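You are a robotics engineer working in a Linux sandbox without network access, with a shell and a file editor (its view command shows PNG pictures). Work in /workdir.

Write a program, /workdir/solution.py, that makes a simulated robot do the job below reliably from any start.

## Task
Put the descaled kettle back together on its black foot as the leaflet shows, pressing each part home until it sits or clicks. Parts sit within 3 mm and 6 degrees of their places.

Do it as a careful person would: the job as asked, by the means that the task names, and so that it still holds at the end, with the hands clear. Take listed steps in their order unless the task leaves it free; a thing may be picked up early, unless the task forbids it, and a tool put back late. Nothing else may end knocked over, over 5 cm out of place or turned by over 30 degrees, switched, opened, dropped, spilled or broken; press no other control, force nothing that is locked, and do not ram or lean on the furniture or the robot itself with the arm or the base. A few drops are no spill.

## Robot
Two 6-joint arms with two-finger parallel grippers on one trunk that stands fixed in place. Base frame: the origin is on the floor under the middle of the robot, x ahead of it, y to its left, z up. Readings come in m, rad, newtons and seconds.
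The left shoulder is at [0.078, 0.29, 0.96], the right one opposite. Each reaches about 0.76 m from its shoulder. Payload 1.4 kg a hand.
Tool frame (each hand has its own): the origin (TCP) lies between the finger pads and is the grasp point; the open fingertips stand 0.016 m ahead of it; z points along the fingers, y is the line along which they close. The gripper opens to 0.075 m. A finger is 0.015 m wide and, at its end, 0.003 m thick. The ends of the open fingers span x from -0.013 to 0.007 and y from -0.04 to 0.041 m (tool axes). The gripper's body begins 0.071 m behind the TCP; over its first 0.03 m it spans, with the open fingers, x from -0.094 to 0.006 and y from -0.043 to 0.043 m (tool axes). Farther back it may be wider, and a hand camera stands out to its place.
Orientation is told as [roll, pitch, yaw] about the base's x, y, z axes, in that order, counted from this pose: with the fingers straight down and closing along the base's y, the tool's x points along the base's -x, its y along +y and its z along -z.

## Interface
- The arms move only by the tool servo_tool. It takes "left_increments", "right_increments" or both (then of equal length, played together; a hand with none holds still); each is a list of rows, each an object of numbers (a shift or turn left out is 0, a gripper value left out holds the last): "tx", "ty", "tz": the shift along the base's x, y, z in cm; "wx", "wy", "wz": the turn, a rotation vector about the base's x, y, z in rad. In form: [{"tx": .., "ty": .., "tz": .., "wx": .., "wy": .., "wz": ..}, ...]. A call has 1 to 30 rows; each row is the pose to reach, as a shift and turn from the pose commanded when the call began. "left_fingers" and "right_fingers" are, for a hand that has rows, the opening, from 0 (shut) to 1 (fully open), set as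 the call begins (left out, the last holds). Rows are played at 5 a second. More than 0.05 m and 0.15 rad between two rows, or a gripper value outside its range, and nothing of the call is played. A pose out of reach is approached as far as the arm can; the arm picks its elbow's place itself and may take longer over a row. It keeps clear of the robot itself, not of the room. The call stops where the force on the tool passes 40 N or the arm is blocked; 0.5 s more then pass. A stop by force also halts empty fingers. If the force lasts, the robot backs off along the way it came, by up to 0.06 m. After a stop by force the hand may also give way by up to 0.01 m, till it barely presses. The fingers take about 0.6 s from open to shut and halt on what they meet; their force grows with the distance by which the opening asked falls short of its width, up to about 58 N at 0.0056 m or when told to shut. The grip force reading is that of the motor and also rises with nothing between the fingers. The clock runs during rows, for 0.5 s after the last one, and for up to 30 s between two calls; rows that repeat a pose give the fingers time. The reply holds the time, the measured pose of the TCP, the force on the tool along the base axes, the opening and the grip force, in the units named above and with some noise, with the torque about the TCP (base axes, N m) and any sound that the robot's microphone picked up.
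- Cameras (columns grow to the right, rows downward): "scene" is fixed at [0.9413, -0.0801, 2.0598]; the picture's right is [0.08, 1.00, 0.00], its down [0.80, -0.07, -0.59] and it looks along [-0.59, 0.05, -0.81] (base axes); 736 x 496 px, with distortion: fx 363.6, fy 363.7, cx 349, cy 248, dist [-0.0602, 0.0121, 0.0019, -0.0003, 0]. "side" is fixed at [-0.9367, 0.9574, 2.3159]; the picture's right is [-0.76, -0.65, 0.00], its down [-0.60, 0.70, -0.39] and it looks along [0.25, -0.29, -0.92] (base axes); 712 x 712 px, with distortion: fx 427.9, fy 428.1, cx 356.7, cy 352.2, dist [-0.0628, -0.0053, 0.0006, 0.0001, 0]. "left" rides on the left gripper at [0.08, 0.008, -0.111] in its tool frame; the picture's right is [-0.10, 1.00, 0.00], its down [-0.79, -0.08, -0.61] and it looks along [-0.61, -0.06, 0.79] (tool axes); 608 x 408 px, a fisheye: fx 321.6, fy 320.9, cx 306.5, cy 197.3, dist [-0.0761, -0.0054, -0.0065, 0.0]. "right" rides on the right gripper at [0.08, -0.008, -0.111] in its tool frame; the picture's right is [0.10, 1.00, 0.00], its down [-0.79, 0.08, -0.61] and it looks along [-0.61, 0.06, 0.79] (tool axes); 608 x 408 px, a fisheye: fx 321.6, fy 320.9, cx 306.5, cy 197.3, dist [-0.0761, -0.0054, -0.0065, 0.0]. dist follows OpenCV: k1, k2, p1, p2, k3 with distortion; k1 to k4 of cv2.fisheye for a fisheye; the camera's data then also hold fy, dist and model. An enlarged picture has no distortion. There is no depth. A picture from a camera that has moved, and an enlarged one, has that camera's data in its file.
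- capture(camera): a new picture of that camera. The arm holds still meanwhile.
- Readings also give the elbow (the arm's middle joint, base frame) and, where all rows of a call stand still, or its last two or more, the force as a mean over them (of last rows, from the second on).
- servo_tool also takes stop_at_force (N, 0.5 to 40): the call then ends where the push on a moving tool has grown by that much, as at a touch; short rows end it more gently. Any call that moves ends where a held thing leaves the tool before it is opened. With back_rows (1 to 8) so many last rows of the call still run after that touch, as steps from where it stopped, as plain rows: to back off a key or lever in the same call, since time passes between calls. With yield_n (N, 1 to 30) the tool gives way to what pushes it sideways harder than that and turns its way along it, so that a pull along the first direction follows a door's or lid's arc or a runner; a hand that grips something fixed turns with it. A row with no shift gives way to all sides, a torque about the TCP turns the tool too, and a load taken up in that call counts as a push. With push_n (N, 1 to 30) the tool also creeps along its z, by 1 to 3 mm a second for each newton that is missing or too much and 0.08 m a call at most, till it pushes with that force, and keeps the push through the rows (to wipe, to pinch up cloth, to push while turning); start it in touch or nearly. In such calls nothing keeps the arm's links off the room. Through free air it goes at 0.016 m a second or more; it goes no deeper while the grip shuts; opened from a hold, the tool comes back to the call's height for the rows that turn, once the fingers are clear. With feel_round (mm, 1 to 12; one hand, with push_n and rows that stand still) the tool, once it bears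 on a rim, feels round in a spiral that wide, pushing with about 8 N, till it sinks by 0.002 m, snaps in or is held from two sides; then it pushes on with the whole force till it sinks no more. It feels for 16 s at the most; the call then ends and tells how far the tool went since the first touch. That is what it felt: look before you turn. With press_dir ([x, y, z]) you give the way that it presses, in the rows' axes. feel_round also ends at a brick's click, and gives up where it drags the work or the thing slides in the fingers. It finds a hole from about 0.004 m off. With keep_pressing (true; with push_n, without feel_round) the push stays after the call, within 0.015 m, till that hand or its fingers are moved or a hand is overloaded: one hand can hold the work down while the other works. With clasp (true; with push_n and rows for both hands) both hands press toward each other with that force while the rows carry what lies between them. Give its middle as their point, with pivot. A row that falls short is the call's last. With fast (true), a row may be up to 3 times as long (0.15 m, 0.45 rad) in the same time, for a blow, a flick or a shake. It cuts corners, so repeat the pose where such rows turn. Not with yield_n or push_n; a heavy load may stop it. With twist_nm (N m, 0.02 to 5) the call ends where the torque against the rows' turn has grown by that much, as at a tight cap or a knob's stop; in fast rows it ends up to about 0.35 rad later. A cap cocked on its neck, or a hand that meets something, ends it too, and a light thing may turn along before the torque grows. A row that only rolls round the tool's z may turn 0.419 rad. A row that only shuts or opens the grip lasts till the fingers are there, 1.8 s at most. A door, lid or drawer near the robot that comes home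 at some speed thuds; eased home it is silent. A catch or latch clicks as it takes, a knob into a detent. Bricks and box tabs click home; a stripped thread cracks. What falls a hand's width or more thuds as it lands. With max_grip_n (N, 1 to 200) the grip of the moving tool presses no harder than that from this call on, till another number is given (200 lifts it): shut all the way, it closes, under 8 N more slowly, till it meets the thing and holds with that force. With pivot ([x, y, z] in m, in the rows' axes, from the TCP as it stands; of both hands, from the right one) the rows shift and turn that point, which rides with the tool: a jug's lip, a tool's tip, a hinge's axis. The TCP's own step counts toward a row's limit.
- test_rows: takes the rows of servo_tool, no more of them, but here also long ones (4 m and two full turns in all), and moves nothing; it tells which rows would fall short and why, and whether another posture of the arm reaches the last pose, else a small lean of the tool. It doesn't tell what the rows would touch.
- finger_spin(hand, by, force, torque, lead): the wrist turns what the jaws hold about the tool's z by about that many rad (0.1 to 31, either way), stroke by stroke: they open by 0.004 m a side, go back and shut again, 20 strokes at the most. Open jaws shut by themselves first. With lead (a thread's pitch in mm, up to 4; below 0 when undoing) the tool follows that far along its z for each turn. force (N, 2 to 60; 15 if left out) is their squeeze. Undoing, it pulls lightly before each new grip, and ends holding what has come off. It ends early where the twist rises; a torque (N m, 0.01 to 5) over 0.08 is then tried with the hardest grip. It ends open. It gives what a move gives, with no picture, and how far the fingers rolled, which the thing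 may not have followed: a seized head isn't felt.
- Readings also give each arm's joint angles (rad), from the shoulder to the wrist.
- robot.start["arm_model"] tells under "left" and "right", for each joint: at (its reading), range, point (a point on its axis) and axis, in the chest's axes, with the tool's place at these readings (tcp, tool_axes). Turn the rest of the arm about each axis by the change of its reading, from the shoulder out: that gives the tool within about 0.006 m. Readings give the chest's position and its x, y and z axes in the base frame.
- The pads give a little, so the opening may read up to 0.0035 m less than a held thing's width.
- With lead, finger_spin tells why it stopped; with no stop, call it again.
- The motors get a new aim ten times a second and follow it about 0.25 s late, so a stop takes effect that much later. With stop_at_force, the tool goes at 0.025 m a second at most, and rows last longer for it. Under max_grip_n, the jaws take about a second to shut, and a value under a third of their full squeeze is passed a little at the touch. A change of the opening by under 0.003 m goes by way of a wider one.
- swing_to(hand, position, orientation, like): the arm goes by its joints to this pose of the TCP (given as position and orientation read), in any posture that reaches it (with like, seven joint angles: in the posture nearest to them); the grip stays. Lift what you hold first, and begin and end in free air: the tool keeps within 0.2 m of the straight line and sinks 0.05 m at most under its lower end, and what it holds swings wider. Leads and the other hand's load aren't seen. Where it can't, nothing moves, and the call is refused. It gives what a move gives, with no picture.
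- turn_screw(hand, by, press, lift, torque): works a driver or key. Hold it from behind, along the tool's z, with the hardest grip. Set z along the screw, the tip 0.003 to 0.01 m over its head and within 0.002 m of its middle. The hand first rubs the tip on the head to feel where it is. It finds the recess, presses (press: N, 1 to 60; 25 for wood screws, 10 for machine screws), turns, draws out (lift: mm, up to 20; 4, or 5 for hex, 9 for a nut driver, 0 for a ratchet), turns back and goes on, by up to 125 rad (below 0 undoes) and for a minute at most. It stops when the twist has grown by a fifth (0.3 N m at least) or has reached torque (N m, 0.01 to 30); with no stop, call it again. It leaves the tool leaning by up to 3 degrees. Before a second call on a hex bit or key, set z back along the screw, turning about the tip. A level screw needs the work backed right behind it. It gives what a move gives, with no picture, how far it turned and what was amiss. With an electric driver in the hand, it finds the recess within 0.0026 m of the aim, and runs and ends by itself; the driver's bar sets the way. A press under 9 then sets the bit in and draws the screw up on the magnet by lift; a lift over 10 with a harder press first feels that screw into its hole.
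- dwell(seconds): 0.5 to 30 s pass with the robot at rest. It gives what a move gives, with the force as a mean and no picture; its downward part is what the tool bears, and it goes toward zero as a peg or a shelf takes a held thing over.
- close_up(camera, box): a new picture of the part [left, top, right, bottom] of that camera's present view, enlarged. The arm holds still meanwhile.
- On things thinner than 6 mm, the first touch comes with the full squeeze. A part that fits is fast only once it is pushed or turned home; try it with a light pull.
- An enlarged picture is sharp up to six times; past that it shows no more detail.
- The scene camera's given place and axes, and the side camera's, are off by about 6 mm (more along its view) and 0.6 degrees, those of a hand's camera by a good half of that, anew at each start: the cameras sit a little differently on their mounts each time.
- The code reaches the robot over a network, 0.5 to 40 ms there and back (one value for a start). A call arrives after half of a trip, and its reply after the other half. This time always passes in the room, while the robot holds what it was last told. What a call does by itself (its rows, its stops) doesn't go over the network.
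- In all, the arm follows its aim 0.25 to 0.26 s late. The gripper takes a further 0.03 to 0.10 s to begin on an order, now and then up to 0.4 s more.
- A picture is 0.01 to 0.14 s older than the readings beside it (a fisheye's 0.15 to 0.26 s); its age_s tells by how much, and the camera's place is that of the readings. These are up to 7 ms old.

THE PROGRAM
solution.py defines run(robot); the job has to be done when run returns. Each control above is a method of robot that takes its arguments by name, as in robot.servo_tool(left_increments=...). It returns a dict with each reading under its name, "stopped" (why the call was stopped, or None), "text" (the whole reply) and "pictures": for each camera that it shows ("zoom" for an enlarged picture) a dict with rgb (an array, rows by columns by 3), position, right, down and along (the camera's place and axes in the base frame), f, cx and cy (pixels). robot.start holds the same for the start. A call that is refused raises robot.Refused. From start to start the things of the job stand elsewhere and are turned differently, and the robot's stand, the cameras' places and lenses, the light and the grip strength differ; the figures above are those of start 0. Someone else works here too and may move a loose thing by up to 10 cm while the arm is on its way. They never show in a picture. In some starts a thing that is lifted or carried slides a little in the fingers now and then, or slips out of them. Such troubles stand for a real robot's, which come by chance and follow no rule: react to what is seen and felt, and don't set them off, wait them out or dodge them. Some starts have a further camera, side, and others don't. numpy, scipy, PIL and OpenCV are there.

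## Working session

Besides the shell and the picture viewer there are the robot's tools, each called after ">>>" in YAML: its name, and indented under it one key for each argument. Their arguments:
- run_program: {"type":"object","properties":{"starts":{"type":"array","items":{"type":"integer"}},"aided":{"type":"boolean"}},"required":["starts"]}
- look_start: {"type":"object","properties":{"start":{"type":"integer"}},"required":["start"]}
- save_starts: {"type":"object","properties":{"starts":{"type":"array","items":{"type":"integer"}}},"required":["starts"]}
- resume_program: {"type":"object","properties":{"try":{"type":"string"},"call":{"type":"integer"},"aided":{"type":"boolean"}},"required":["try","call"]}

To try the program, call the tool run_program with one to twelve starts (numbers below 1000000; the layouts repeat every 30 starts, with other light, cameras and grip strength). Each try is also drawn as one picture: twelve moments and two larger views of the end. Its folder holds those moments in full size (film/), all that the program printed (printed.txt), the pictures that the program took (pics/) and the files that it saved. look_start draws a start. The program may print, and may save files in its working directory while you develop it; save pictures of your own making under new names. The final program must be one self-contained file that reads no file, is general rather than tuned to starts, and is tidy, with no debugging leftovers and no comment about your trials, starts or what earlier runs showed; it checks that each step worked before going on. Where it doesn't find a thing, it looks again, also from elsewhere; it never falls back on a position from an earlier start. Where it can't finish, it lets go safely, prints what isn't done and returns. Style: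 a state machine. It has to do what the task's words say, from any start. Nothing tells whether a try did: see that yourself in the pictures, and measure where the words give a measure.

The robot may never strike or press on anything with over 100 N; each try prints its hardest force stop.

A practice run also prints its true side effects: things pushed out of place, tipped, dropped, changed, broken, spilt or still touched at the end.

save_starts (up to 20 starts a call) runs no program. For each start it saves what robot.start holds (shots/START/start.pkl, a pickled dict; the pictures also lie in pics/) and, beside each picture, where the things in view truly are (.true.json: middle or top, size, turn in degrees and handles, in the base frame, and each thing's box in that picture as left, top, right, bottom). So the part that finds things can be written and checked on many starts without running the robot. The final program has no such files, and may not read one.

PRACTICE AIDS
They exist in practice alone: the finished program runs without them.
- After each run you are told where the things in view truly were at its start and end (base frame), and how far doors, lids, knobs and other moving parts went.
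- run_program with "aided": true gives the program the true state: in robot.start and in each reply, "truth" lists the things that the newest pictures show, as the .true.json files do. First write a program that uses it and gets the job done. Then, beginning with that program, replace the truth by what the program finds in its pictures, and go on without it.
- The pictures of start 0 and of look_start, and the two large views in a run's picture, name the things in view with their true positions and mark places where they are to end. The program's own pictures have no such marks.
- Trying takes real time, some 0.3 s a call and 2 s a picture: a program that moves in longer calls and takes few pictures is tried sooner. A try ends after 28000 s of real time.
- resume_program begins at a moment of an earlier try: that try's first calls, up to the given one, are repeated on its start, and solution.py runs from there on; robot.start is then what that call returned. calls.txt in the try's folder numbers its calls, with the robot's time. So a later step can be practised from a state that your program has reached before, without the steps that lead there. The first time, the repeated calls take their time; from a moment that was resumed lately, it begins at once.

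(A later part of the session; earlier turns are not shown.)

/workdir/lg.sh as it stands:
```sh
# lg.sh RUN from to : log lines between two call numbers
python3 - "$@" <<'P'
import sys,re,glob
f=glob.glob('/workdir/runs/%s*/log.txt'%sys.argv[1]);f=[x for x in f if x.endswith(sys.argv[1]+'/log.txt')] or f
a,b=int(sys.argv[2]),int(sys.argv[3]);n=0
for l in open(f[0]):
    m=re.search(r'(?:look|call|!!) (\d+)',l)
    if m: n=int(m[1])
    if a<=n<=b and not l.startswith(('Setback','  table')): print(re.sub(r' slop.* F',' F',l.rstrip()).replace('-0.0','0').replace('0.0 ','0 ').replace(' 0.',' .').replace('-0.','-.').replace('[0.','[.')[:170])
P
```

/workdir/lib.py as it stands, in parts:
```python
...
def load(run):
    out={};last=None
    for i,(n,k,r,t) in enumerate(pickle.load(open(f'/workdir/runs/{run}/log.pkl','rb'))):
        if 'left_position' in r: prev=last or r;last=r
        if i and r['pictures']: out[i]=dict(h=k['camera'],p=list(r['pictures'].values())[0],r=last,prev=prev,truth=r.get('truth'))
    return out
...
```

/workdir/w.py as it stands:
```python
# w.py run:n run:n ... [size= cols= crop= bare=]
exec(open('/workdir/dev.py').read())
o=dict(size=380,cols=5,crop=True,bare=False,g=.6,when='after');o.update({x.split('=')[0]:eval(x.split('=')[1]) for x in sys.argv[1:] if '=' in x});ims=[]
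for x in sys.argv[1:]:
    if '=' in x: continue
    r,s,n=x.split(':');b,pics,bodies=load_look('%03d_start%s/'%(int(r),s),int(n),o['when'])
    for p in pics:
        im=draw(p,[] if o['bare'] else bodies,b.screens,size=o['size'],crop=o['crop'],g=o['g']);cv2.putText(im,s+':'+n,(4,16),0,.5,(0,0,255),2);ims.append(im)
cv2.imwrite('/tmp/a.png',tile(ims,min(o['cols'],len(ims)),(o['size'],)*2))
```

```bash
cd /workdir && cat src/f_parts.py
```

```text
# ------------------------------------------------------------------- parts
# Each part is drawn as it sits in the kettle: z up from its lowest point, x toward the handle.

def foot_shape():
    shape = Shape(2).lathe("black", [(0, 0), (57.5, 0), (57.5, 36), (54.7, 36), (54.7, 44.5), (54.2, 46.2), (53.2, 46.2),
                                     (52.5, 36), (48, 36), (48, 11)])
    shape.mark("any", spokes(np.arange(72) * math.pi / 36) * 47.9 + EZ * 11, EZ).lathe("any", [(48, 11), (0, 11)])
    for side in (-1, 1):
        shape.lathe("any", [(3, 11), (3, 22.5), (1.8, 24.5), (0, 24.5)], (0, side * 31))
        shape.hull("black", [(x, side * y, z) for x in (62, 88) for y, z in ((8.7, 36), (16, 36), (16, 50), (11.5, 50), (8.7, 45))])
    return shape.box("black", (52, 100.5), (-16, 16), (5, 36), 4).finish()


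def block_shape():
    shape = Shape(1.2).box("grey", (-15, 15), (-39, 39), (0, 14))
    for side in (-1, 1):
        shape.bore(3.5, (0, side * 31, 14)).bore(8, (0, side * 14, 14))
        shape.bore(3.5, (0, side * 31, 0), -EZ).bore(8, (0, side * 14, 0), -EZ)
        shape.patch("brass", (side * 11.3, side * 13.8), (-20, 20), 14.3)
    return shape.finish()


def thermostat_shape():
    return Shape(0.8).rod("yellow", 9.5, 8, 18, bevels=(0, 1)).lathe("steel", [(0, 0), (6.5, 0), (7.5, 1.5), (7.5, 8)]).finish()


def plate_shape():
    coil = spokes(np.arange(13) * math.pi / 6)[:, :2] * 3.5 + (29, 6.5)
    shape = Shape(2).rod("steel", 51.5, 0, 3).lathe("copper", coil, smooth=True)
    shape.step = 1.2
    return shape.lathe("steel", [(9, 3), (9, 25), (8, 26), (0, 26)]).finish()


def seal_shape():
    return Shape(1.6).lathe("red", [(46.5, 0), (51.5, 0), (51.5, 16.7), (50.7, 18), (46.5, 18), (46.5, 0)]).finish()


def jug_shape():
    def spout(points):
        x, y, z = points.T / MM
        bulge = np.exp(-(np.arctan2(y, -x) / 0.42) ** 2) * np.clip((z - 95) / 30, 0, 1) ** 2
        return points * (1 + np.outer((np.abs(np.hypot(x, y) - 56.5) < 2) * bulge * 4 / 57, (1, 1, 0)))

    shape = Shape(2).lathe("steel", [(55.5, 0), (57, 0), (57, 125), (55.5, 125), (55.5, 0)])
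    shape.step = 1.4
    shape.box("black", (56, 102), (-7.7, 7.7), (0, 15), 2.5).bore(4.3, (95, 0, 15))
    shape.box("black", (56, 80), (-10, 10), (88, 103), 2.5).bore(4.3, (71, 0, 103))
    shape.rod("black", 10, 14, 44, (0, -70)).bore(7.9, (0, -70, 44))
    shape.rod("black", 9, 40, 70, (38, 0)).bore(6.85, (38, 0, 70))
    shape.box("black", (-49.3, -38.7), (-13.2, 13.2), (58, 62))
    for side in (-1, 1):
        shape.box("black", (-49.3, -38.7), (side * 13.2, side * 26), (58, 98))
        shape.patch("hole", (-46.7, -41.3), (side * 13.2, side * 17.8), 98)
    return shape.finish(spout)


def pipe_shape():
    return Shape(1).rod("cream", 5.5, 0, 70, bevels=(1, 1)).bore(3.5, (0, 0, 70)).finish()


def filter_shape():
    shape = Shape(1).box("cream", (-2, 2), (-17, 17), (0, 50)).box("cream", (2, 18), (-2, 2), (38, 50))
    for side in (-1, 1):
        shape.mark("grey", [(side * 2, y, z) for y, z in ((-13, 5), (13, 5), (13, 35), (-13, 35))], side * EX)
    return shape.finish()


def gauge_shape():
    return Shape(1).rod("blue", 6.5, 0, 96, bevels=(1, 1)).finish()


def handle_shape():
    shape = Shape(1.4).box("black", (-9, 9), (-11.5, 11.5), (12, 106), 5).box("black", (-33, 13), (-14, 14), (100, 119), 4)
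    for x, z in ((0, 0), (-24, 90)):
        shape.lathe("black", [(0, z), (2.8, z), (3.8, z + 1.5), (3.8, z + 12)], (x, 0))
    return shape.patch("hole", (-16.5, -3.5), (-5.5, 5.5), 119).finish()


def switch_shape():
    shape = Shape(0.9).box("slate", (-21, 21), (-12, 12), (9, 21), 2.5).box("slate", (-6, 6), (-5, 5), (0, 9))
    return shape.bore(3.5, (-13, 0, 21)).patch("hole", (4.5, 13.5), (-4.5, 4.5), 21).finish()


def cap_shape():
    return Shape(0.7).box("red", (-11, 11), (-9.5, 9.5), (7, 16.5), 2).box("red", (-4, 4), (-4, 4), (0, 7)).finish()


def lens_shape():
    return Shape(0.6).lathe("orange", [(0, 0), (2.3, 0), (3, 1), (3, 7), (6, 7), (6, 16), (4, 18.5), (0, 18.5)]).finish()


def lid_shape():
    shape = Shape(2).lathe("black", [(0, 0), (53.4, 0), (54.7, 8), (59.5, 8), (59.5, 11.5), (55, 12), (49, 12), (49, 4), (11, 4)])
    shape.step = 1.2
    return shape.lathe("black", [(11, 4), (11, 16), (7, 16), (7, 28.8), (5.8, 30), (0, 30)]).finish()


def knob_shape():
    return Shape(1).rod("black", 15.8, 0, 21, bevels=(0, 1)).bore(7.5, (0, 0, 0), -EZ).finish()


# The parts come on two boards. One has holders: x, y, half length, half width and height.
BOARD = (160, 135, 8)
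HOLDERS = {"cap": (-125, 95, 8.5, 8.5, 7), "lens": (-125, 25, 7.7, 7.7, 7), "near thermostat": (-125, -40, 12, 12, 7),
           "far thermostat": (-65, -40, 12, 12, 7), "switch": (-60, 25, 9.5, 10.5, 8), "filter": (-50, 100, 21.5, 6.5, 14),
           "pipe": (25, 100, 10, 10, 18), "gauge": (5, 40, 11, 11, 20), "handle": (110, 77, 16, 13.5, 36)}


def board_shape(holders=()):
    length, width, top = BOARD
    shape = Shape(5).box("wood", (-length, length), (-width, width), (0, top))
    shape.step = 1.6
    for x, y, a, b, height in holders:
        shape.box("wood", (x - a, x + a), (y - b, y + b), (top, top + height))
        shape.patch("hole", (x - a + 4, x + a - 4), (y - b + 4, y + b - 4), top + height)
    return shape.finish()


Pinch = namedtuple("Pinch", "point axis width penalty", defaults=[0.0])
Grasp = namedtuple("Grasp", "tool point width penalty")


class Kind:
    """What is known of a sort of part.

    turns: how many turns about its z look alike; entry: mm from first touch to its seat;
    pinches: where it can be held; spots: where it can be pressed; drops: mm above its seat
    at which it may be let go to slide home; paint: the colour that gives it away; twin: a turn
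    (degrees) after which only details tell it from what it was; askew: the tilt (degrees) that it goes in with.
    """

    ROUND = 24
    PADS = (((0, 11), 0.5), ((-1, 7), 0.1), ((-2, 2), 0.0), ((-6, 7), 0.8), ((2.5, 12), 1.1), ((-3.5, 12), 1.0),
            ((0, 13.7), 1.6), ((4.2, 13.7), 2.4))

    def __init__(self, shape, paint, turns, entry, pinches, spots, drops=(0, 2, 4), steepest=180, pads=PADS, usual=np.s_[:1],
                 weight=0.2, approach=0, reversible=False, twin=None, askew=1.2):
        self.shape, self.paint, self.turns, self.entry, self.askew = shape, paint, turns, entry * MM, askew
        self.weight, self.centre, self.approach = weight, shape.skin.mean(0), max(approach, entry + 12) * MM
        self.spots, self.drops = np.array(spots, float) * MM, np.array(drops) * MM
        self.spins = np.array([upright(yaw=2 * math.pi * k / turns) for k in range(turns)])
        self.flips = [np.eye(4)] + [turned(np.eye(4), EX * math.pi, shape.middle)] * reversible
        self.twin = twin and turned(np.eye(4), np.multiply(twin, DEG), shape.middle)
        self._take_grasps([grasp for pinch in pinches for grasp in self._grasps(pinch, steepest, pads)])
        self.tree, self.girth = cKDTree(shape.skin), np.median(np.ptp(shape.skin, axis=0)) / 2
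        self.rests = self._rests()
        self.name, self.usual_rests = None, self.rests[usual]
        angles = [self._tipping_angle(rest) / DEG for rest in self.rests]
        self.steady_rests = [(rest, (20 / angle) ** 2) for rest, angle in zip(self.rests, angles) if angle > 10]

    def _grasps(self, pinch, steepest, pads):
        for side in (1, -1)[:1 if self.turns > 1 and not any(pinch.point[:2]) and not pinch.axis[2] else 2]:
            for lean in (np.add.outer((-180, -90, 0, 90), (10, 20, 27, 33, 38, 45, 52, 57, 63, 70, 80, 90))).ravel():
                y = side * pinch.axis
                z = rot(y * lean * DEG) @ (EX if pinch.axis[2] else -EZ)
                R = np.array([np.cross(y, z), y, z]).T
                for (across, ahead), penalty in pads if abs(lean) <= steepest else ():
                    point = np.multiply(pinch.point, MM)
                    yield Grasp(pose(R, point - R @ (across, 0, ahead) * MM), point, pinch.width * MM, pinch.penalty + penalty)

    def variants(self, T):
        """The poses that look like T; a round part's first one has its x level."""
        if self.turns == self.ROUND and abs(T[2, 2]) < 0.999:
            T = T @ upright(yaw=math.atan2(-T[2, 0], T[2, 1]))
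        return np.concatenate([T @ flip @ self.spins for flip in self.flips])

    def _take_grasps(self, grasps):
        self.grasps = grasps
        self.tools, _, self.widths, self.penalties = map(np.array, zip(*grasps))

    def with_holds(self, spurned, present):
        """The same kind, wary of grasps like some that have failed, and with the present one if there is any."""
        kind = copy.copy(self)
        kind._take_grasps(self.grasps + [present] * bool(present))
        for tool in spurned:
            unlike = np.linalg.norm((self.tools - tool) * (1, 1, 1, 150), axis=(1, 2))
            kind.penalties[:len(unlike)] += np.exp(-unlike ** 2)
        return kind

    def tipping_into(self, rest):
        """Poses with a side of the part level, from which it tips into a rest by itself."""
        for side in (EX, EY, -EX, -EY) if self.turns < self.ROUND else [unit(rest[2, :3] * (1, 1, 0))]:
            if 0.8 < rest[2, :3] @ side < 0.95:
                T = turned(rest, swing(rest[:3, :3] @ side, EZ), carry(rest, self.centre))
                yield shifted(T, -EZ * carry(T, self.shape.skin)[:, 2].min())

    def _tipping_angle(self, rest):
        points = carry(rest, np.vstack([self.shape.skin, self.shape.core])) - carry(rest, self.centre)
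        depth = -points[:, 2].min()
        base = points[points[:, 2] < 0.6 * MM - depth] @ spokes(np.arange(16) * math.pi / 8).T
        return math.atan2(base.max(0).min(), depth)

    def _rests(self):
        """The ways it can lie on a level top at z = 0, standing first and then the steadiest."""
        shape = self.shape
        points = np.vstack([shape.skin, shape.core + shape.facing * shape.rounding[:, None]])
        planes = ConvexHull(points - self.centre).equations
        planes = planes[np.argsort(-planes[:, 3])]
        downs = []
        for down, height in zip(planes[:, :3], -planes[:, 3]):
            if all((self.spins[:, :3, :3] @ other @ down).max() < 0.95 for other in downs):
                if (planes[:, :3] @ down * height + planes[:, 3]).max() < 1e-6:
                    downs.append(down)
        rotations = [rot(swing(down, -EZ)) for down in sorted(downs, key=lambda down: down[2] > -0.99)]
        return [pose(R, -np.r_[(R @ shape.middle)[:2], (points @ R[2]).min()]) for R in rotations]


def make_kinds():
    def circle(radius, z):
        return spokes((np.arange(6) + 0.5) * math.pi / 3) * radius + EZ * z

    round_, deep = Kind.ROUND, (((-6, 2), 0.0),)
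    kinds = {
        "foot": Kind(foot_shape(), "black", 1, 0,
                     [Pinch(out * 52.7 + EZ * 31, out, 9.5) for out in spokes(np.arange(45, 330, 15) * DEG)],
                     [], steepest=50, pads=(((-1, 9), 0.0),), weight=1.2),
        "block": Kind(block_shape(), "grey", 2, 14,
                      [Pinch((0, y, z), EX, 30, y / 24) for y in (0, 12, 24) for z in (10, 4)] + [Pinch((5, 0, 7), EZ, 14, 1)],
                      [(0, 0, 14)], twin=(180, 0, 0)),
        "thermostat": Kind(thermostat_shape(), "yellow", round_, 8,
                           [Pinch((0, 0, 15.5), EX, 19), Pinch((0, 0, 12.5), EX, 19, 0.3), Pinch((0, 0, 4), EX, 15, 0.5)], [(0, 0, 18)]),
        "plate": Kind(plate_shape(), "copper", round_, 10, [Pinch((0, 0, 18), EX, 18)], [(0, 0, 26)], steepest=60, weight=1.2),
        "seal": Kind(seal_shape(), "red", round_, 7, [Pinch((49, 0, 14), EX, 5)], circle(49, 18), steepest=50),
        "jug": Kind(jug_shape(), "steel", 1, 11,
                    [Pinch(out * 56.2 + EZ * 116, out, 4) for out in spokes(np.r_[45:136:15, -135:-44:15] * DEG)],
                    circle(56.2, 125), steepest=50, pads=deep, weight=2, approach=31, askew=0.8),
        "pipe": Kind(pipe_shape(), "cream", round_, 26,
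                     [Pinch((0, 0, 65), EX, 11), Pinch((0, 0, 50), EX, 11, 0.5), Pinch((0, 0, 35), EX, 11, 0.5)],
                     [(0, 0, 70)], drops=(0, 8, 15), approach=91, reversible=True),
        "filter": Kind(filter_shape(), "cream", 1, 36,
                       [Pinch((0, 0, 45), EY, 34), Pinch((0, 0, 25), EY, 34, 0.5), Pinch((11, 0, 45), EY, 4, 0.5),
                        Pinch((0, 10, 25), EZ, 50, 1), Pinch((0, -10, 25), EZ, 50, 1),
                        Pinch((0, 12, 15), EX, 4, 1), Pinch((0, -12, 15), EX, 4, 1)], [(3, 0, 50)], drops=(0, 12, 22),
                       usual=np.s_[2:5], approach=73),
        "gauge": Kind(gauge_shape(), "blue", round_, 26,
                      [Pinch((0, 0, 88), EX, 13), Pinch((0, 0, 70), EX, 13, 0.5), Pinch((0, 0, 50), EX, 13, 0.5)],
                      [(0, 0, 96)], reversible=True),
        "handle": Kind(handle_shape(), "black", 1, 11,
                       [Pinch((0, 0, z), axis, width, 0.3) for z in (35, 55, 75) for axis, width in ((EX, 18), (EY, 23))]
                       + [Pinch((-10, 0, 110), EY, 28), Pinch((-10, 0, 110), EX, 46, 0.3)], [(-20, 0, 119)],
                       usual=np.s_[:2], weight=0.6, askew=0.5),
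        "switch": Kind(switch_shape(), "slate", 1, 9,
                       [Pinch((0, 0, 16.5), EY, 24), Pinch((0, 0, 16.5), EX, 42, 0.4), Pinch((0, 0, 12), EY, 24, 0.3),
                        Pinch((0, 0, 12), EX, 42, 0.5), Pinch((0, 0, 4), EX, 12, 0.5), Pinch((0, 0, 4), EY, 10, 0.5)],
                       [(-2, 0, 21)], twin=(0, 0, 180)),
        "cap": Kind(cap_shape(), "red", 2, 7,
                    [Pinch((0, 0, 14.3), EY, 19), Pinch((0, 0, 14.3), EX, 22), Pinch((0, 0, 10), EY, 19, 0.3),
                     Pinch((0, 0, 10), EX, 22, 0.3), Pinch((0, 0, 2), EY, 8, 0.5), Pinch((0, 0, 2), EX, 8, 0.5)],
                    [(0, 0, 17)], twin=(0, 0, 90)),
        "lens": Kind(lens_shape(), "orange", round_, 7, [Pinch((0, 0, 14.3), EX, 12), Pinch((0, 0, 10), EX, 12, 0.3)], [(0, 0, 18.5)]),
        "lid": Kind(lid_shape(), "black", round_, 8, [Pinch((0, 0, 23), EX, 14), Pinch((0, 0, 11), EX, 22, 0.3)],
                    [(0, 0, 30)], steepest=60, weight=0.6),
        "knob": Kind(knob_shape(), "black", round_, 14, [Pinch((0, 0, 13), EX, 32), Pinch((0, 0, 6), EX, 32, 0.3)],
                     [(0, 0, 21)], twin=(180, 0, 0)),
    }
    for name, kind in kinds.items():
        kind.name = name
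    return kinds


# The leaflet's steps: part, its kind, the part that it sits on, and where on that one (mm).
LEAFLET = [
    ("foot", "foot", None, None),
    ("control block", "block", "foot", (0, 0, 11)),
    ("first thermostat", "thermostat", "control block", (0, 14, 6)),
    ("second thermostat", "thermostat", "control block", (0, -14, 6)),
    ("heating plate", "plate", "foot", (0, 0, 36.5)),
    ("seal ring", "seal", "foot", (0, 0, 39.5)),
    ("jug", "jug", "foot", (0, 0, 36)),
    ("steam pipe", "pipe", "jug", (38, 0, 44)),
    ("limescale filter", "filter", "jug", (-44, 0, 62)),
    ("water gauge", "gauge", "jug", (0, -70, 18)),
    ("handle", "handle", "jug", (95, 0, 4)),
    ("switch block", "switch", "handle", (-9.4, 0, 110)),
    ("rocker cap", "cap", "switch block", (9, 0, 14)),
    ("pilot lens", "lens", "switch block", (-13, 0, 14)),
    ("lid", "lid", "jug", (0, 0, 117.6)),
    ("knob", "knob", "lid", (0, 0, 16)),
]
CLICKING = "thermostat jug handle switch cap lens lid knob".split()

# Cross-sections of a finger in the tool frame: z, its back (x), and its inner and outer face (y from the jaw).
FINGER = np.array([(16, -6.4, 0, 3), (-11.4, -30.4, 0.4, 7.8), (-48.6, -63.8, 2.1, 23.3)])
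FINGER_FRONT = 6


def finger_shape(side):
    sections = [[(x, side * y, min(z, 15.4)) for x in (FINGER_FRONT - 0.6, back + 0.6) for y in (inner + 0.6, outer - 0.6)]
                for z, back, inner, outer in FINGER]
    shape = Shape(1.2).hull("black", sections[0] + sections[1], 0.6).hull("black", sections[1] + sections[2], 0.6)
    shape.step = 6
    shape.box("black", (-90, FINGER_FRONT), (side * 2.1, side * 24), (-68, -50))
    return shape.keep_edges(lambda p, t: (p[:, 2] > 15) | ((np.abs(t[:, 2]) > 0.3) & (p[:, 2] > -48) & (p[:, 0] > -45))).finish()


def palm_shape():
    shape = Shape(4).box("black", (-88, -1), (-43, 43), (-86, -68)).rod("black", 28.5, -230, -86, (-44, 0))
    shape.box("black", (-90, -75), (-43, 43), (-68, -50))
    return shape.keep_edges(lambda p, t: (np.abs(t[:, 2]) > 0.3) & (np.abs(p[:, 2] + 128) < 13)).finish()
```

```bash
cd /workdir && sh lg.sh 023_start1 80 135; echo ...; sh lg.sh 023_start1 355 415
```

```text
  look 82 g0/3 .71 .94 .47 .65 free d [-.2 .1 -.1] [-.1 -.1 -1.0] F .8
  look 85 g0/2 .68 free d [-.3 -.1 .0] [.1 -.1 -.2] F 1.2
  grip 9.9 force 31
  look 90 g0/3 .67 held d [-.6 .3 .0] [-.3 .1 .0] F -3.4
   [91] stopped in row 19 (right hand): the held thing left the tool; the commanded pose is now the measured one
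!! 91 the right arm was stopped: stopped in row 19 (right hand): the held thing left the tool; the commanded pose is now the measured one < set_down set_down reach travel
== RECOVER foot  call 91  t 177 cpu 22
  look 99 g0/2 .63 .44 .40 .00 free d [0 0 .0] [0 0 .0] F .4
  look 99 g0/2 .10 free d [-1.9 -.4 .1] [-1.1 0 -2.0] F .4
  look 99 g3/6 .42 free d [50.9 -.6 -2.2] [.5 -.5 -25.4] F .4
  look 102 g0/2 .72 .98 .00 .00 free d [0 0 .0] [0 0 .0] F -2.0
  look 102 g0/2 .11 free d [-.1 -1.0 -.4] [.9 1.3 -.4] F -2.0
  look 102 g2/6 .36 free d [48.0 -8.7 -.7] [.2 .3 -17.3] F -2.0
  search foot 2 .67 (array([ .53, 01,  .74]), array([ ., -.,  1.])) call 102
== CHOOSE foot  call 102  t 204 cpu 26
foot r0.5[20/7 20/4] pinch [ -.  -52.7  31. ] pad [-1.  .  9.] from [ .53 01  .74] to [ .4  02  .74] rise 12 call 104
  look 109 g0/3 .65 .86 .85 .69 free d [.2 .2 .2] [.1 .1 -1.0] F .0
  look 112 g0/2 .60 free d [-.3 -.1 .0] [.2 .2 -.2] F .8
  grip 9.2 force 34
  look 116 g0/3 .57 held d [-1.8 0 .5] [0 -.2 1.2] F -3.1
  look 119 g0/3 .60 held d [-.1 0 .0] [-.1 0 -.1] F -.8
  bear 1: Fz 3.8 short [.4 .1 2.2]
  look 124 g0/3 .65 .87 .00 .00 free d [.4 -1.0 .7] [.3 0 .1] F -.7
== CHOOSE control block  call 124  t 256 cpu 33
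control block r0.8[10/7 10/4] pinch [ .  . 10.] pad [ .  . 11.] from [ .44 -.54  .74] to [ .4  02  .75] rise 26 call 126
  look 129 g0/3 .75 .00 .59 .40 free d [-.2 -.8 -.1] [-.3 0 -.3] F 1.0
  look 130 g0/2 .82 free d [-.1 .2 .1] [0 0 .1] F 1.0
  look 133 g0/2 .84 free d [0 0 0] [0 0 -.2] F 1.5
  grip 29.5 force 31
...
  look 361 g0/3 .79 .46 held d [0 0 0] [.3 0 .3] MISS [-.4 .7 14.4] [.1 .3 -.5] F -2.4
  look 370 g0/3 .79 .48 held d [0 0 -.1] [.1 0 .0] MISS [.2 .4 15.3] [-.2 0 .4] F -3.6
  bear 0: Fz -.3 short [-.3 -.4 .9]
  look 373 g0/3 .78 .39 held d [0 .1 .0] [.1 0 .2] MISS [0 -.6 4.8] [0 0 .3] F -.3
  look 373 g0/11 .78 .39 held d [0 .1 .0] [.1 0 .2] MISS [0 -.6 4.8] [0 0 .3] F -.3
  bear 3: Fz 2.4 short [-.9 0 .3]
  bear 6: Fz 5.0 short [-1.0 -.5 -1.6]
  bear 0: Fz -2.3 short [.3 .1 .3]
== PRESS jug  call 378  t 729 cpu 86
  look 380 g0/4 .77 .35 free d [-.3 -.1 -1.2] [-.2 .5 .7] MISS [0 -.3 -.8] [-.6 0 .7] F -.9
  look 383 g0/4 .78 .30 free d [.1 -.4 .0] [-.1 -.4 .3] MISS [.4 -.4 -.7] [-.2 -.3 1.0] F -.5
  look 383 g0/5 .78 .30 free d [.1 -.4 .0] [-.1 -.4 .3] MISS [.4 -.4 -.7] [-.2 -.3 1.0] F -.5
  bear 8: Fz 12.3 short [-1.8 -.5 -1.3]
  look 389 g0/4 .78 .31 free d [0 -.2 .0] [.2 -.1 -.1] MISS [.5 -.4 -.7] [-.1 -.2 .9] F -1.9
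  look 389 g0/5 .78 .31 free d [0 -.2 .0] [.2 -.1 -.1] MISS [.5 -.4 -.7] [-.1 -.2 .9] F -1.9
  bear 8: Fz 10.7 short [-1.2 .1 -1.2]
  look 393 g0/4 .81 .05 free d [.1 .5 -.1] [.3 -.1 .1] MISS [.1 -.2 -.8] [.2 .1 .9] F -1.8
  look 393 g0/5 .81 .05 free d [.1 .5 -.1] [.3 -.1 .1] MISS [.1 -.2 -.8] [.2 .1 .9] F -1.8
!! 393 the foot is not where it was thought to be < press run _see see
== RECOVER jug  call 393  t 762 cpu 91
  look 398 g0/2 .06 .16 .00 .00 free d [0 0 .0] [0 0 .0] F .3
  look 398 g1/2 .54 .04 .16 .09 free d [0 0 .0] [0 0 .0] MISS [.1 -.2 -.8] [.2 .1 .9] F .3
  look 398 g1/6 .54 .04 .16 .09 free d [0 0 .0] [0 0 .0] MISS [.1 -.2 -.8] [.2 .1 .9] F .3
== CHOOSE jug  call 398  t 781 cpu 92
== PRESS jug  call 398  t 781 cpu 92
  look 400 g0/4 .78 .31 free d [-.3 -.5 .6] [-.1 .1 .0] MISS [.5 -.6 -.2] [0 0 1.0] F -2.2
  look 400 g0/5 .78 .31 free d [-.3 -.5 .6] [-.1 .1 .0] MISS [.5 -.6 -.2] [0 0 1.0] F -2.2
  bear 8: Fz 8.7 short [-.8 .4 -.3]
  look 406 g0/4 .82 .03 free d [.7 0 -.9] [-.1 -.4 -.1] MISS [.8 .1 -1.1] [.3 -.2 .9] F -1.6
  look 406 g0/5 .82 .03 free d [.7 0 -.9] [-.1 -.4 -.1] MISS [.8 .1 -1.1] [.3 -.2 .9] F -1.6
!! 406 the foot is not where it was thought to be < press run _press _see see
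== RECOVER jug  call 406  t 798 cpu 94
  look 411 g0/2 .06 .20 .00 .00 free d [0 0 .0] [0 0 .0] F .2
  look 411 g0/2 .57 .04 .18 .12 free d [0 0 .0] [0 0 .0] MISS [.8 .1 -1.1] [.3 -.2 .9] F .2
  look 411 g0/6 .57 .04 .18 .12 free d [0 0 .0] [0 0 .0] MISS [.8 .1 -1.1] [.3 -.2 .9] F .2
== CHOOSE jug  call 411  t 814 cpu 96
== PRESS jug  call 411  t 814 cpu 96
  look 413 g0/4 .67 .04 free d [-.8 -.1 1.1] [-.1 .2 -.1] MISS [.6 -.7 .1] [.1 -.3 .8] F -3.1
  look 413 g0/5 .67 .04 free d [-.8 -.1 1.1] [-.1 .2 -.1] MISS [.6 -.7 .1] [.1 -.3 .8] F -3.1
!! 413 the foot is not where it was thought to be < press run _press _see see
== RECOVER jug  call 413  t 819 cpu 97
```

```bash
cd /workdir && sh lg.sh 023_start1 285 360 | cut -c1-130; cat > tr.py <<'E'
# tr.py run:start name from to : truth over looks
import sys,glob,pickle
r,s=sys.argv[1].split(':');last=None
for f in sorted(glob.glob('/workdir/runs/%03d_start%s/look_*.pkl'%(int(r),s))):
    n=int(f[-8:-4])
    if int(sys.argv[3])<=n<=int(sys.argv[4]):
        T=pickle.load(open(f,'rb'))['truth'];x=[(t['centre'],t['yaw'],t['tilt']) for k,t in T.items() if any(w in k for w in sys.argv[2].split(','))]
        if x!=last: print(n,x)
        last=x
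E
python3 tr.py 23:1 foot 100 420; python3 w.py 23:1:361 23:1:389 23:1:398 size=380 cols=4
```

```text
seal ring l0.9[0/7 0/4] pinch [49.  . 14.] pad [ .  . 11.] from [.38 .32 .75] to [ .4  02  .78] rise 17 call 286
  look 289 g0/3 .93 .45 .75 free d [-.5 -.1 .0] [.5 -.2 0] F 1.7
  look 293 g0/2 .94 free d [.3 0 .0] [-.1 .2 .4] F 2.2
  grip 4.6 force 32
  look 299 g0/3 .94 held d [-4.2 -.1 1.1] [-.2 -.5 2.5] F -3.3
== PUT_IN seal ring  call 299  t 587 cpu 73
  look 304 g1/3 .88 .44 held d [.2 0 .0] [0 0 -.1] MISS [3.3 5.3 18.1] [-.3 1.0 0] F 1.7
  look 304 g6/11 .87 .45 held d [.3 -.1 -.1] [0 .1 .4] MISS [3.4 5.4 18.1] [-.3 1.0 0] F 1.7
  look 313 g0/3 .84 .44 held d [0 0 -.1] [0 .1 -.4] MISS [1.0 -.5 9.8] [0 -.2 .0] F -.4
  look 318 g0/3 .83 .43 held d [0 0 -.1] [0 0 -.7] MISS [.3 0 9.6] [.1 0 .0] F -.4
  bear 0: Fz 1.4 short [-.5 .5 .2]
  look 321 g0/3 .84 .45 held d [0 0 .0] [-.1 0 .0] MISS [-.4 .1 .5] [-.4 -.1 0] F 1.4
  bear 3: Fz 3.6 short [-1.3 .2 -1.2]
  bear 6: Fz 6.9 short [-1.3 .6 -1.8]
  bear 0: Fz -2.3 short [-.4 .2 1.3]
== PRESS seal ring  call 326  t 635 cpu 78
  look 328 g0/4 .87 .40 free d [.3 .6 -1.5] [.1 .1 .1] MISS [-.5 .5 -.3] [-.1 .1 0] F -2.2
== CHOOSE jug  call 328  t 635 cpu 79
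jug l1.4[38/7 38/4] pinch [ 28.1   48.67 116.  ] pad [-6.  .  2.] from [.56 .42 .75] to [ .4  02  .78] rise 31 call 330
  look 334 g0/3 .66 .71 .72 free d [-.2 .4 .1] [0 .1 .8] F 1.3
  look 337 g0/2 .71 free d [-.1 0 -.1] [-.1 -.1 .2] F -.4
  grip 3.8 force 34
  look 345 g0/3 .70 held d [0 -.4 -1.6] [1.2 -1.0 1.2] F -4.8
== PUT_IN jug  call 345  t 667 cpu 81
  look 351 g0/3 .79 .46 held d [0 .2 .3] [1.0 -.3 1.4] MISS [.7 .6 33.9] [1.2 -.6 -2.3] F -1.0
  look 351 g0/11 .79 .46 held d [0 .2 .3] [1.0 -.3 1.4] MISS [.7 .6 33.9] [1.2 -.6 -2.3] F -1.0
102 [([0.551, -0.004, 0.765], 15.0, 0)]
116 [([0.549, -0.006, 0.782], 14.0, 1)]
119 [([0.387, 0.002, 0.777], 112.0, 0)]
124 [([0.385, 0.002, 0.765], 112.0, 0)]
```

View /tmp/a.png

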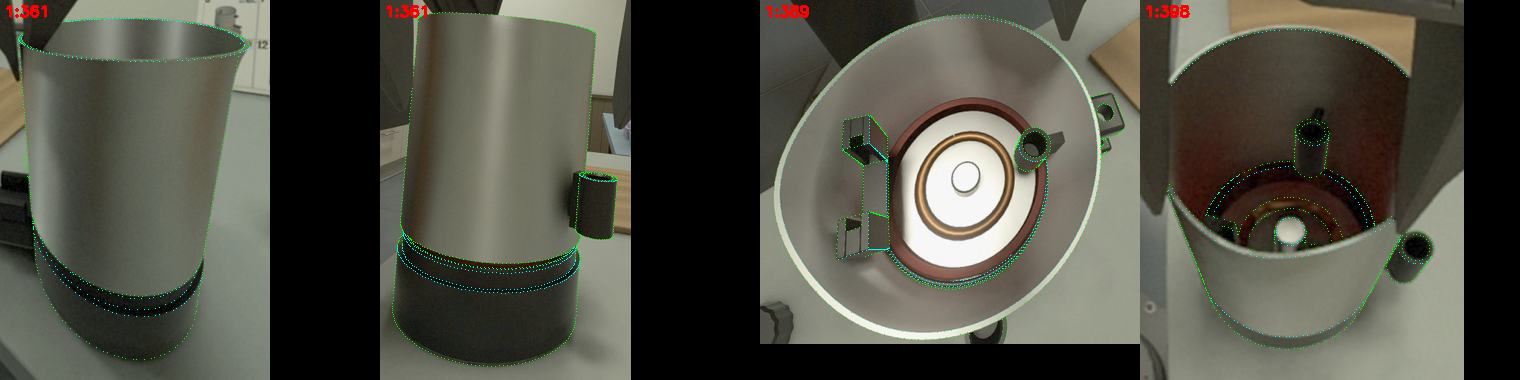

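```bash
cd /workdir && sh lg.sh 023_start4 790 1060 | cut -c1-140
```

```text
switch block r1.7[26/7 27/4] pinch [ .   .  16.5] pad [ .  . 11.] from [ .56 -.21  .74] to [.41 .06 .9 ] rise 19 call 792
  look 797 g0/3 .72 .64 .43 .46 free d [.1 .5 -.1] [.2 -.3 .2] F .2
  look 798 g0/2 .74 free d [-.2 1.6 -.2] [.2 -1.4 .1] F .2
  look 802 g0/2 .71 free d [0 -.5 .1] [.2 .1 -.2] F 2.0
  grip 23.1 force 35
  look 808 g0/3 .77 held d [-.2 .1 -.7] [-.2 0 -.1] F -2.3
== PUT_IN switch block  call 808  t 1440 cpu 202
  look 812 g2/3 .75 .71 .82 .32 held d [.7 .1 2.8] [-.5 -3.0 -.1] MISS [1.2 .5 21.2] [3.1 -.8 .9] F 1.0
  look 812 g10/11 .76 .74 .82 .31 held d [.8 0 2.8] [-.3 -3.0 0] MISS [1.3 .5 21.1] [3.0 -1.0 .7] F 1.0
  look 822 g0/3 .73 .71 .82 .31 held d [0 0 0] [-.1 0 -.2] MISS [.4 .3 14.5] [.2 -.3 .3] F .4
  bear 0: Fz .9 short [-.1 -.6 3.1]
  look 825 g0/3 .69 .76 .81 .29 held d [-.1 0 .0] [0 0 -.1] MISS [-.5 -.4 5.1] [.1 0 -.1] F .9
   [826] heard: snap, pop
  bear 3: Fz 6.2 short [-.1 -1.0 -.1]
  bear 6: Fz 8.6 short [-.6 -.8 -.5]
  bear 0: Fz -1.6 short [-.5 .2 1.1]
== PRESS switch block  call 830  t 1480 cpu 207
  look 832 g0/4 .82 .83 .78 .30 free d [-.3 .1 -.1] [.3 .1 -.3] MISS [-.2 -.2 1.0] [0 .4 -.3] F -.8
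  look 835 g1/2 .72 .02 free d [0 0 .0] [0 0 .0] MISS [-.2 1.0 .7] [.1 -.5 -.8] F .5
  bear 7: Fz 13.5 short [-1.7 -.8 -.9]
  look 840 g2/4 .90 .58 .54 .27 free d [1.6 .2 -.5] [.8 1.3 -.5] MISS [.2 1.3 .4] [-.9 1.6 -.8] F -1.0
  look 840 g2/5 .90 .58 .54 .27 free d [1.6 .2 -.5] [.8 1.3 -.5] MISS [.2 1.3 .4] [-.9 1.6 -.8] F -1.0
  bear 8: Fz 11.7 short [-1.5 -.4 1.0]
  look 844 g0/4 .90 .61 .56 .29 free d [.1 .1 .2] [0 0 -.2] MISS [.2 1.4 .6] [-1.0 1.6 -.9] F -2.5
  bear 12: Fz 12.9 short [-1.7 0 .6]
  look 849 g0/4 .90 .60 .56 .30 free d [0 .1 .2] [0 0 -.1] MISS [.1 1.5 .8] [-1.0 1.6 -1.1] F -2.1
  bear 17: Fz 21.3 short [-1.9 -1.2 -.4]
  look 853 g0/4 .89 .58 .56 .29 free d [0 0 .1] [0 0 .0] MISS [.1 1.5 .9] [-1.0 1.6 -1.1] F -1.8
== CHOOSE rocker cap  call 854  t 1530 cpu 212
rocker cap r3.5[41/7 44/4] pinch [ .   .  14.3] pad [ .  . 11.] from [ .63 -.33  .75] to [.41 .06 .91] rise 17 call 857
  look 860 g0/3 .96 .46 .59 .00 free d [0 -.8 -.1] [-1.9 -.8 .4] F 2.0
  look 861 g0/2 .92 free d [1.3 .1 -.1] [-1.9 -1.7 .3] F 2.0
  look 864 g0/2 .68 free d [.1 0 0] [-.5 -.1 .2] F 1.3
  grip 20.9 force 35
  look 871 g2/3 .76 held d [-.8 .3 3.6] [1.4 11.5 .7] F -2.1
!! 871 the rocker cap has slid in the fingers < take take _see_held _check_hold
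== RECOVER rocker cap  call 871  t 1560 cpu 214
== CHOOSE rocker cap  call 872  t 1561 cpu 214
rocker cap r1.5[None 56/4] pinch [-.88 15.6  21.99] pad [. . .] from [ .64 -.33  .77] to [.41 .06 .91] rise 17 call 872
== PUT_IN rocker cap  call 872  t 1561 cpu 214
  look 875 g0/3 .90 .73 .58 .05 held d [-1.0 .1 1.9] [.6 -.6 .6] MISS [2.0 .2 21.3] [-.2 -.8 -.9] F -2.2
  look 881 g0/3 .90 .72 .61 .05 held d [-.3 .1 .4] [.2 0 .2] MISS [.6 -.4 10.9] [-.4 -.2 -.5] F -1.5
  look 890 g0/3 .91 .73 .61 .05 held d [-.1 0 .3] [.1 .1 .1] MISS [.9 -.5 11.6] [-.3 .2 0] F .8
  look 893 g0/3 .90 .74 .60 .05 held d [-.1 0 .1] [0 .1 0] MISS [.1 -.4 10.7] [0 .7 -.3] F -.1
  bear 0: Fz 2.1 short [-.2 .5 5.9]
  look 895 g0/3 .87 .66 .50 .04 held d [-.1 0 .2] [.1 0 0] MISS [0 .5 5.8] [.2 -.8 .6] F 2.1
  look 897 g0/3 .85 .72 .61 .05 held d [0 0 .0] [.1 .2 .0] MISS [.1 1.3 13.1] [.8 -.6 .9] F .5
  look 906 g0/3 .86 .74 .63 .04 held d [0 0 .1] [.1 .1 .0] MISS [-.5 -.6 9.2] [.7 -.4 .4] F -1.1
  bear 0: Fz .1 short [.6 -.4 5.3]
  look 908 g0/3 .84 .69 .47 .04 held d [-.1 0 .0] [0 -.1 .0] MISS [.9 -.3 5.8] [.6 -.6 -.4] F .1
  look 910 g0/3 .84 .73 .62 .05 held d [0 0 0] [0 .2 .0] MISS [0 -1.0 10.4] [.6 -.2 -.3] F -2.3
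  look 914 g0/3 .88 .71 .61 .05 held d [0 0 .1] [0 .1 .0] MISS [-1.1 .1 10.3] [.1 -.1 .5] F .2
  look 918 g0/3 .87 .71 .64 .05 held d [0 0 .1] [0 .1 .0] MISS [-.6 .2 9.1] [.6 -.3 -.1] F .6
  bear 0: Fz 1.2 short [.7 .8 5.0]
  look 920 g0/3 .85 .70 .45 .04 held d [-.1 0 .1] [0 0 .1] MISS [.8 .5 5.7] [.6 -.7 .1] F 1.2
  look 922 g0/3 .86 .68 .62 .05 held d [0 0 0] [0 .2 0] MISS [-.4 -.8 11.6] [.5 -.2 .4] F -2.0
  look 925 g0/3 .85 .68 .63 .05 held d [0 0 0] [0 .2 .0] MISS [0 .1 11.5] [.8 -.2 .1] F .5
  bear 0: Fz 2.8 short [-.1 .3 5.4]
  look 927 g0/3 .82 .68 .43 .04 held d [0 0 .1] [.1 .2 .1] MISS [1.0 -.2 5.7] [.8 -.8 -.7] F 2.8
  look 929 g0/3 .85 .70 .65 .05 held d [0 0 0] [0 .1 .0] MISS [1.1 .8 13.2] [1.1 -.5 -.2] F -.9
!! 929 the rocker cap has slid in the fingers < put_in put_in _enter _see _check_hold
== RECOVER rocker cap  call 929  t 1644 cpu 222
== CHOOSE rocker cap  call 930  t 1646 cpu 222
rocker cap r1.4[None 56/4] pinch [-1.69 19.62 22.03] pad [. . .] from [.42 .07 .92] to [.42 .06 .91] rise 17 call 930
== PUT_IN rocker cap  call 930  t 1646 cpu 222
  look 932 g0/3 .87 .73 .59 .05 held d [0 0 .1] [.1 0 .0] MISS [-.4 .3 20.8] [.4 -.1 .2] F -1.5
  look 939 g0/3 .87 .75 .64 .05 held d [0 0 .0] [0 .1 .0] MISS [-.1 .2 10.8] [-.1 -.1 0] F -.1
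  bear 0: Fz 3.5 short [1.5 1.6 4.8]
  look 941 g0/3 .86 .73 .42 .04 held d [0 0 .1] [.1 .2 .0] MISS [1.6 1.4 5.6] [.2 -.6 .4] F 3.5
  look 943 g0/3 .85 .80 .44 .04 held d [0 0 .1] [0 0 0] MISS [.9 .1 10.1] [-.4 -.4 .8] F -1.2
  look 950 g0/3 .85 .73 .59 .05 held d [0 .1 0] [-.1 .1 .0] MISS [-.9 -.7 11.3] [.3 -.3 .1] F .3
  bear 0: Fz 4.0 short [1.1 1.0 5.1]
  look 952 g0/3 .84 .73 .43 .04 held d [.1 0 .0] [0 .1 0] MISS [.4 .7 5.6] [.5 -.6 .0] F 4.0
  look 954 g0/3 .86 .77 .63 .04 held d [0 0 .0] [0 -.1 .0] MISS [.1 .2 11.9] [.1 -.5 0] F -2.4
  look 957 g0/3 .86 .84 .61 .05 held d [0 0 .0] [0 0 -.1] MISS [-1.0 -1.3 11.2] [-.2 .1 .3] F .5
  bear 0: Fz 1.5 short [.9 .4 5.1]
  look 959 g0/3 .85 .70 .43 .04 held d [0 0 0] [0 .1 .1] MISS [.5 -.3 5.7] [.5 -.7 -.5] F 1.5
  look 961 g0/3 .84 .78 .64 .04 held d [0 0 0] [0 0 0] MISS [-.5 -1.8 11.8] [.2 -.5 -.4] F -2.3
  look 965 g0/3 .84 .78 .61 .04 held d [0 0 .0] [0 0 .1] MISS [-.2 -.8 10.6] [-.1 -.2 .1] F -1.5
  bear 0: Fz 2.8 short [1.5 1.1 4.8]
  look 967 g0/3 .82 .73 .45 .04 held d [0 0 .0] [0 .1 .0] MISS [2.3 .1 5.7] [.6 -1.0 -.2] F 2.8
  look 969 g0/3 .83 .79 .64 .04 held d [0 0 .1] [0 -.1 0] MISS [2.1 -.6 12.2] [.5 -1.0 .1] F -1.7
  look 972 g0/3 .86 .74 .63 .04 held d [0 0 0] [0 0 .0] MISS [-1.9 .4 11.9] [.5 -.1 .2] F .9
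  look 977 g0/3 .82 .76 .53 .04 held d [0 0 0] [0 0 0] MISS [-1.8 -.7 9.9] [.2 -.2 .1] F .2
  bear 0: Fz 2.1 short [.6 .7 5.0]
  look 979 g0/3 .76 .74 .41 .04 held d [.1 0 .0] [.1 .1 0] MISS [-.9 .6 5.6] [.7 -.4 -.4] F 2.1
  look 981 g0/3 .85 .75 .67 .04 held d [-.1 0 0] [0 0 .0] MISS [-.6 1.3 14.1] [.7 -.4 0] F -1.2
  look 984 g0/3 .84 .76 .60 .04 held d [0 0 0] [0 -.1 -.1] MISS [-.6 -2.1 9.9] [-.1 0 0] F -2.2
  bear 0: Fz 2.7 short [.8 .9 5.0]
  look 986 g0/3 .82 .80 .45 .04 held d [0 0 0] [0 .1 .1] MISS [.4 -.6 5.6] [.4 -.2 -.3] F 2.7
  look 988 g0/3 .85 .74 .65 .04 held d [0 0 .0] [0 0 .0] MISS [.6 .9 13.3] [.6 -.2 0] F -2.8
  look 991 g0/3 .84 .73 .62 .04 held d [0 0 .0] [0 0 .0] MISS [-.8 -.3 10.1] [.4 .2 -.1] F -1.0
  bear 0: Fz 2.3 short [1.7 .5 5.2]
  look 993 g0/3 .84 .70 .45 .04 held d [0 0 0] [0 .1 .0] MISS [1.4 .8 5.7] [.2 -1.2 .1] F 2.3
  look 995 g0/3 .85 .79 .45 .04 held d [0 0 0] [0 -.1 .0] MISS [1.5 1.0 11.5] [.1 -1.2 .5] F -1.3
  look 1003 g0/3 .81 .74 .59 .04 held d [0 0 .0] [0 0 0] MISS [-1.8 -1.2 10.2] [.3 -.4 -.2] F -.7
  bear 0: Fz 3.5 short [.8 1.7 5.0]
  look 1005 g0/3 .79 .74 .45 .04 held d [0 0 -.1] [0 .1 0] MISS [-.4 -.1 5.6] [.5 -.4 0] F 3.5
  look 1007 g1/3 .85 .76 .49 .04 held d [0 0 0] [0 0 0] MISS [-.7 -.9 11.5] [.1 -.2 .1] F -3.1
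!! 1007 the rocker cap does not go in < put_in put_in _enter
== RECOVER rocker cap  call 1007  t 1749 cpu 235
== CHOOSE rocker cap  call 1008  t 1750 cpu 235
rocker cap r1.5[None 57/4] pinch [-1.82 20.3  21.87] pad [-. -.  .] from [.42 .06 .92] to [.42 .06 .91] rise 17 call 1008
== PUT_IN rocker cap  call 1008  t 1750 cpu 235
  look 1010 g0/3 .84 .76 .65 .04 held d [0 0 .1] [0 -.1 .0] MISS [-.3 .4 20.8] [.5 -.3 -.2] F -1.6
  look 1013 g0/3 .85 .76 .42 .04 held d [0 0 .0] [0 0 .1] MISS [-.1 -.6 10.1] [-.4 -.2 .0] F -2.1
  look 1015 g0/3 .86 .79 .60 .04 held d [0 0 0] [0 0 -.1] MISS [.1 -.3 10.4] [-.4 -.2 .1] F -1.6
  bear 0: Fz 3.4 short [1.1 1.5 5.2]
  look 1017 g0/3 .84 .74 .45 .04 held d [0 0 .0] [0 .1 .0] MISS [1.6 2.1 5.6] [.7 -.7 -.3] F 3.4
  look 1019 g0/3 .84 .78 .64 .04 held d [0 0 .1] [0 0 .0] MISS [1.7 2.4 13.4] [.7 -.6 .0] F .6
  look 1023 g0/3 .84 .74 .62 .04 held d [0 0 0] [-.1 0 .0] MISS [-.8 -1.1 11.4] [.3 0 -.1] F -1.7
  bear 0: Fz 1.9 short [1.4 .6 5.2]
  look 1025 g0/3 .83 .72 .45 .04 held d [0 0 0] [0 .1 .0] MISS [.9 -.6 5.8] [-.1 -1.3 .1] F 1.9
  look 1027 g0/3 .85 .78 .44 .04 held d [0 0 .1] [0 -.1 0] MISS [.4 -1.7 10.1] [-.7 -1.2 .2] F -2.8
  look 1036 g0/3 .86 .73 .63 .04 held d [0 0 .0] [0 0 -.1] MISS [-1.3 -.6 11.5] [.2 .1 .3] F .2
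  bear 0: Fz 3.3 short [.4 .5 5.5]
  look 1038 g2/3 .77 .76 .45 .03 held d [-4.1 .5 7.3] [2.4 1.8 1.6] MISS [8.3 -3.3 5.1] [.9 1.0 -5.7] F 3.3
  look 1040 g0/3 .75 .75 .62 .04 held d [0 0 .3] [.7 .4 .4] MISS [9.6 .5 17.0] [2.0 1.2 -3.7] F .6
!! 1040 the rocker cap has slid in the fingers < put_in put_in _enter _see _check_hold
== RECOVER rocker cap  call 1040  t 1793 cpu 240
== CHOOSE rocker cap  call 1041  t 1794 cpu 240
rocker cap r1.0[None 59/4] pinch [-4.67 29.62 21.22] pad [. . .] from [.43 .06 .93] to [.42 .06 .91] rise 19 call 1041
== PUT_IN rocker cap  call 1041  t 1794 cpu 240
  look 1043 g0/3 .86 .74 .63 .04 held d [.1 0 -.6] [0 -2.2 -.1] MISS [-.8 1.9 20.9] [-.4 -2.3 .4] F .9
  look 1046 g0/3 .87 .76 .62 .04 held d [0 0 .1] [.3 .4 .1] MISS [.4 -.3 12.5] [.4 .3 -.7] F .1
  bear 0: Fz 1.0 short [-.7 1.2 4.2]
  look 1048 g0/3 .83 .67 .45 .04 held d [-.3 0 .4] [.2 0 .1] MISS [.4 .4 3.7] [-.3 -.2 -.3] F 1.0
  bear 3: Fz 1.9 short [-4.2 .1 -5.3]
  bear 6: Fz 7.5 short [-2.4 .8 -6.9]
  bear 0: Fz -.6 short [1.8 .2 1.6]
   [1052] heard: thud, thud
   [1053] heard: thud
== PRESS rocker cap  call 1053  t 1815 cpu 242
  look 1054 g0/4 .01 .77 .46 .04 free d [.2 .2 -2.3] [.4 -.1 .0] MISS [-.1 .3 -.8] [.3 .3 .0] F -1.5
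  look 1054 g0/5 .01 .77 .46 .04 free d [.2 .2 -2.3] [.4 -.1 .0] MISS [-.1 .3 -.8] [.3 .3 .0] F -1.5
!! 1054 the rocker cap is not where it was thought to be < press run _see see
== RECOVER rocker cap  call 1054  t 1815 cpu 243
  look 1059 g0/2 .24 .86 .30 .00 free d [0 0 .0] [0 0 .0] F .0
  look 1059 g0/3 .01 free d [.9 1.8 -.3] [-.2 .1 -.2] F .0
  look 1059 g0/7 .01 free d [.9 1.8 -.3] [-.2 .1 -.2] F .0
```

```bash
cd /workdir && python3 tr.py 23:4 rocker,switch 850 900; python3 w.py 23:4:861 23:4:864 23:4:871 23:4:893 23:4:895 23:4:1048 size=330 cols=5
```

```text
853 [([0.401, 0.059, 0.902], 68.0, 0), ([0.622, -0.331, 0.756], 93.0, 0)]
871 [([0.401, 0.059, 0.902], 68.0, 0), ([0.623, -0.331, 0.777], 94.0, 1)]
875 [([0.401, 0.059, 0.902], 68.0, 0), ([0.4, 0.069, 0.936], 70.0, 11)]
881 [([0.401, 0.059, 0.902], 68.0, 0), ([0.398, 0.069, 0.926], 71.0, 10)]
890 [([0.401, 0.059, 0.902], 68.0, 0), ([0.399, 0.069, 0.926], 71.0, 10)]
893 [([0.401, 0.059, 0.902], 68.0, 0), ([0.398, 0.069, 0.926], 71.0, 9)]
895 [([0.402, 0.059, 0.902], 67.0, 0), ([0.397, 0.07, 0.921], 71.0, 10)]
897 [([0.402, 0.059, 0.902], 67.0, 0), ([0.398, 0.07, 0.928], 72.0, 11)]
```

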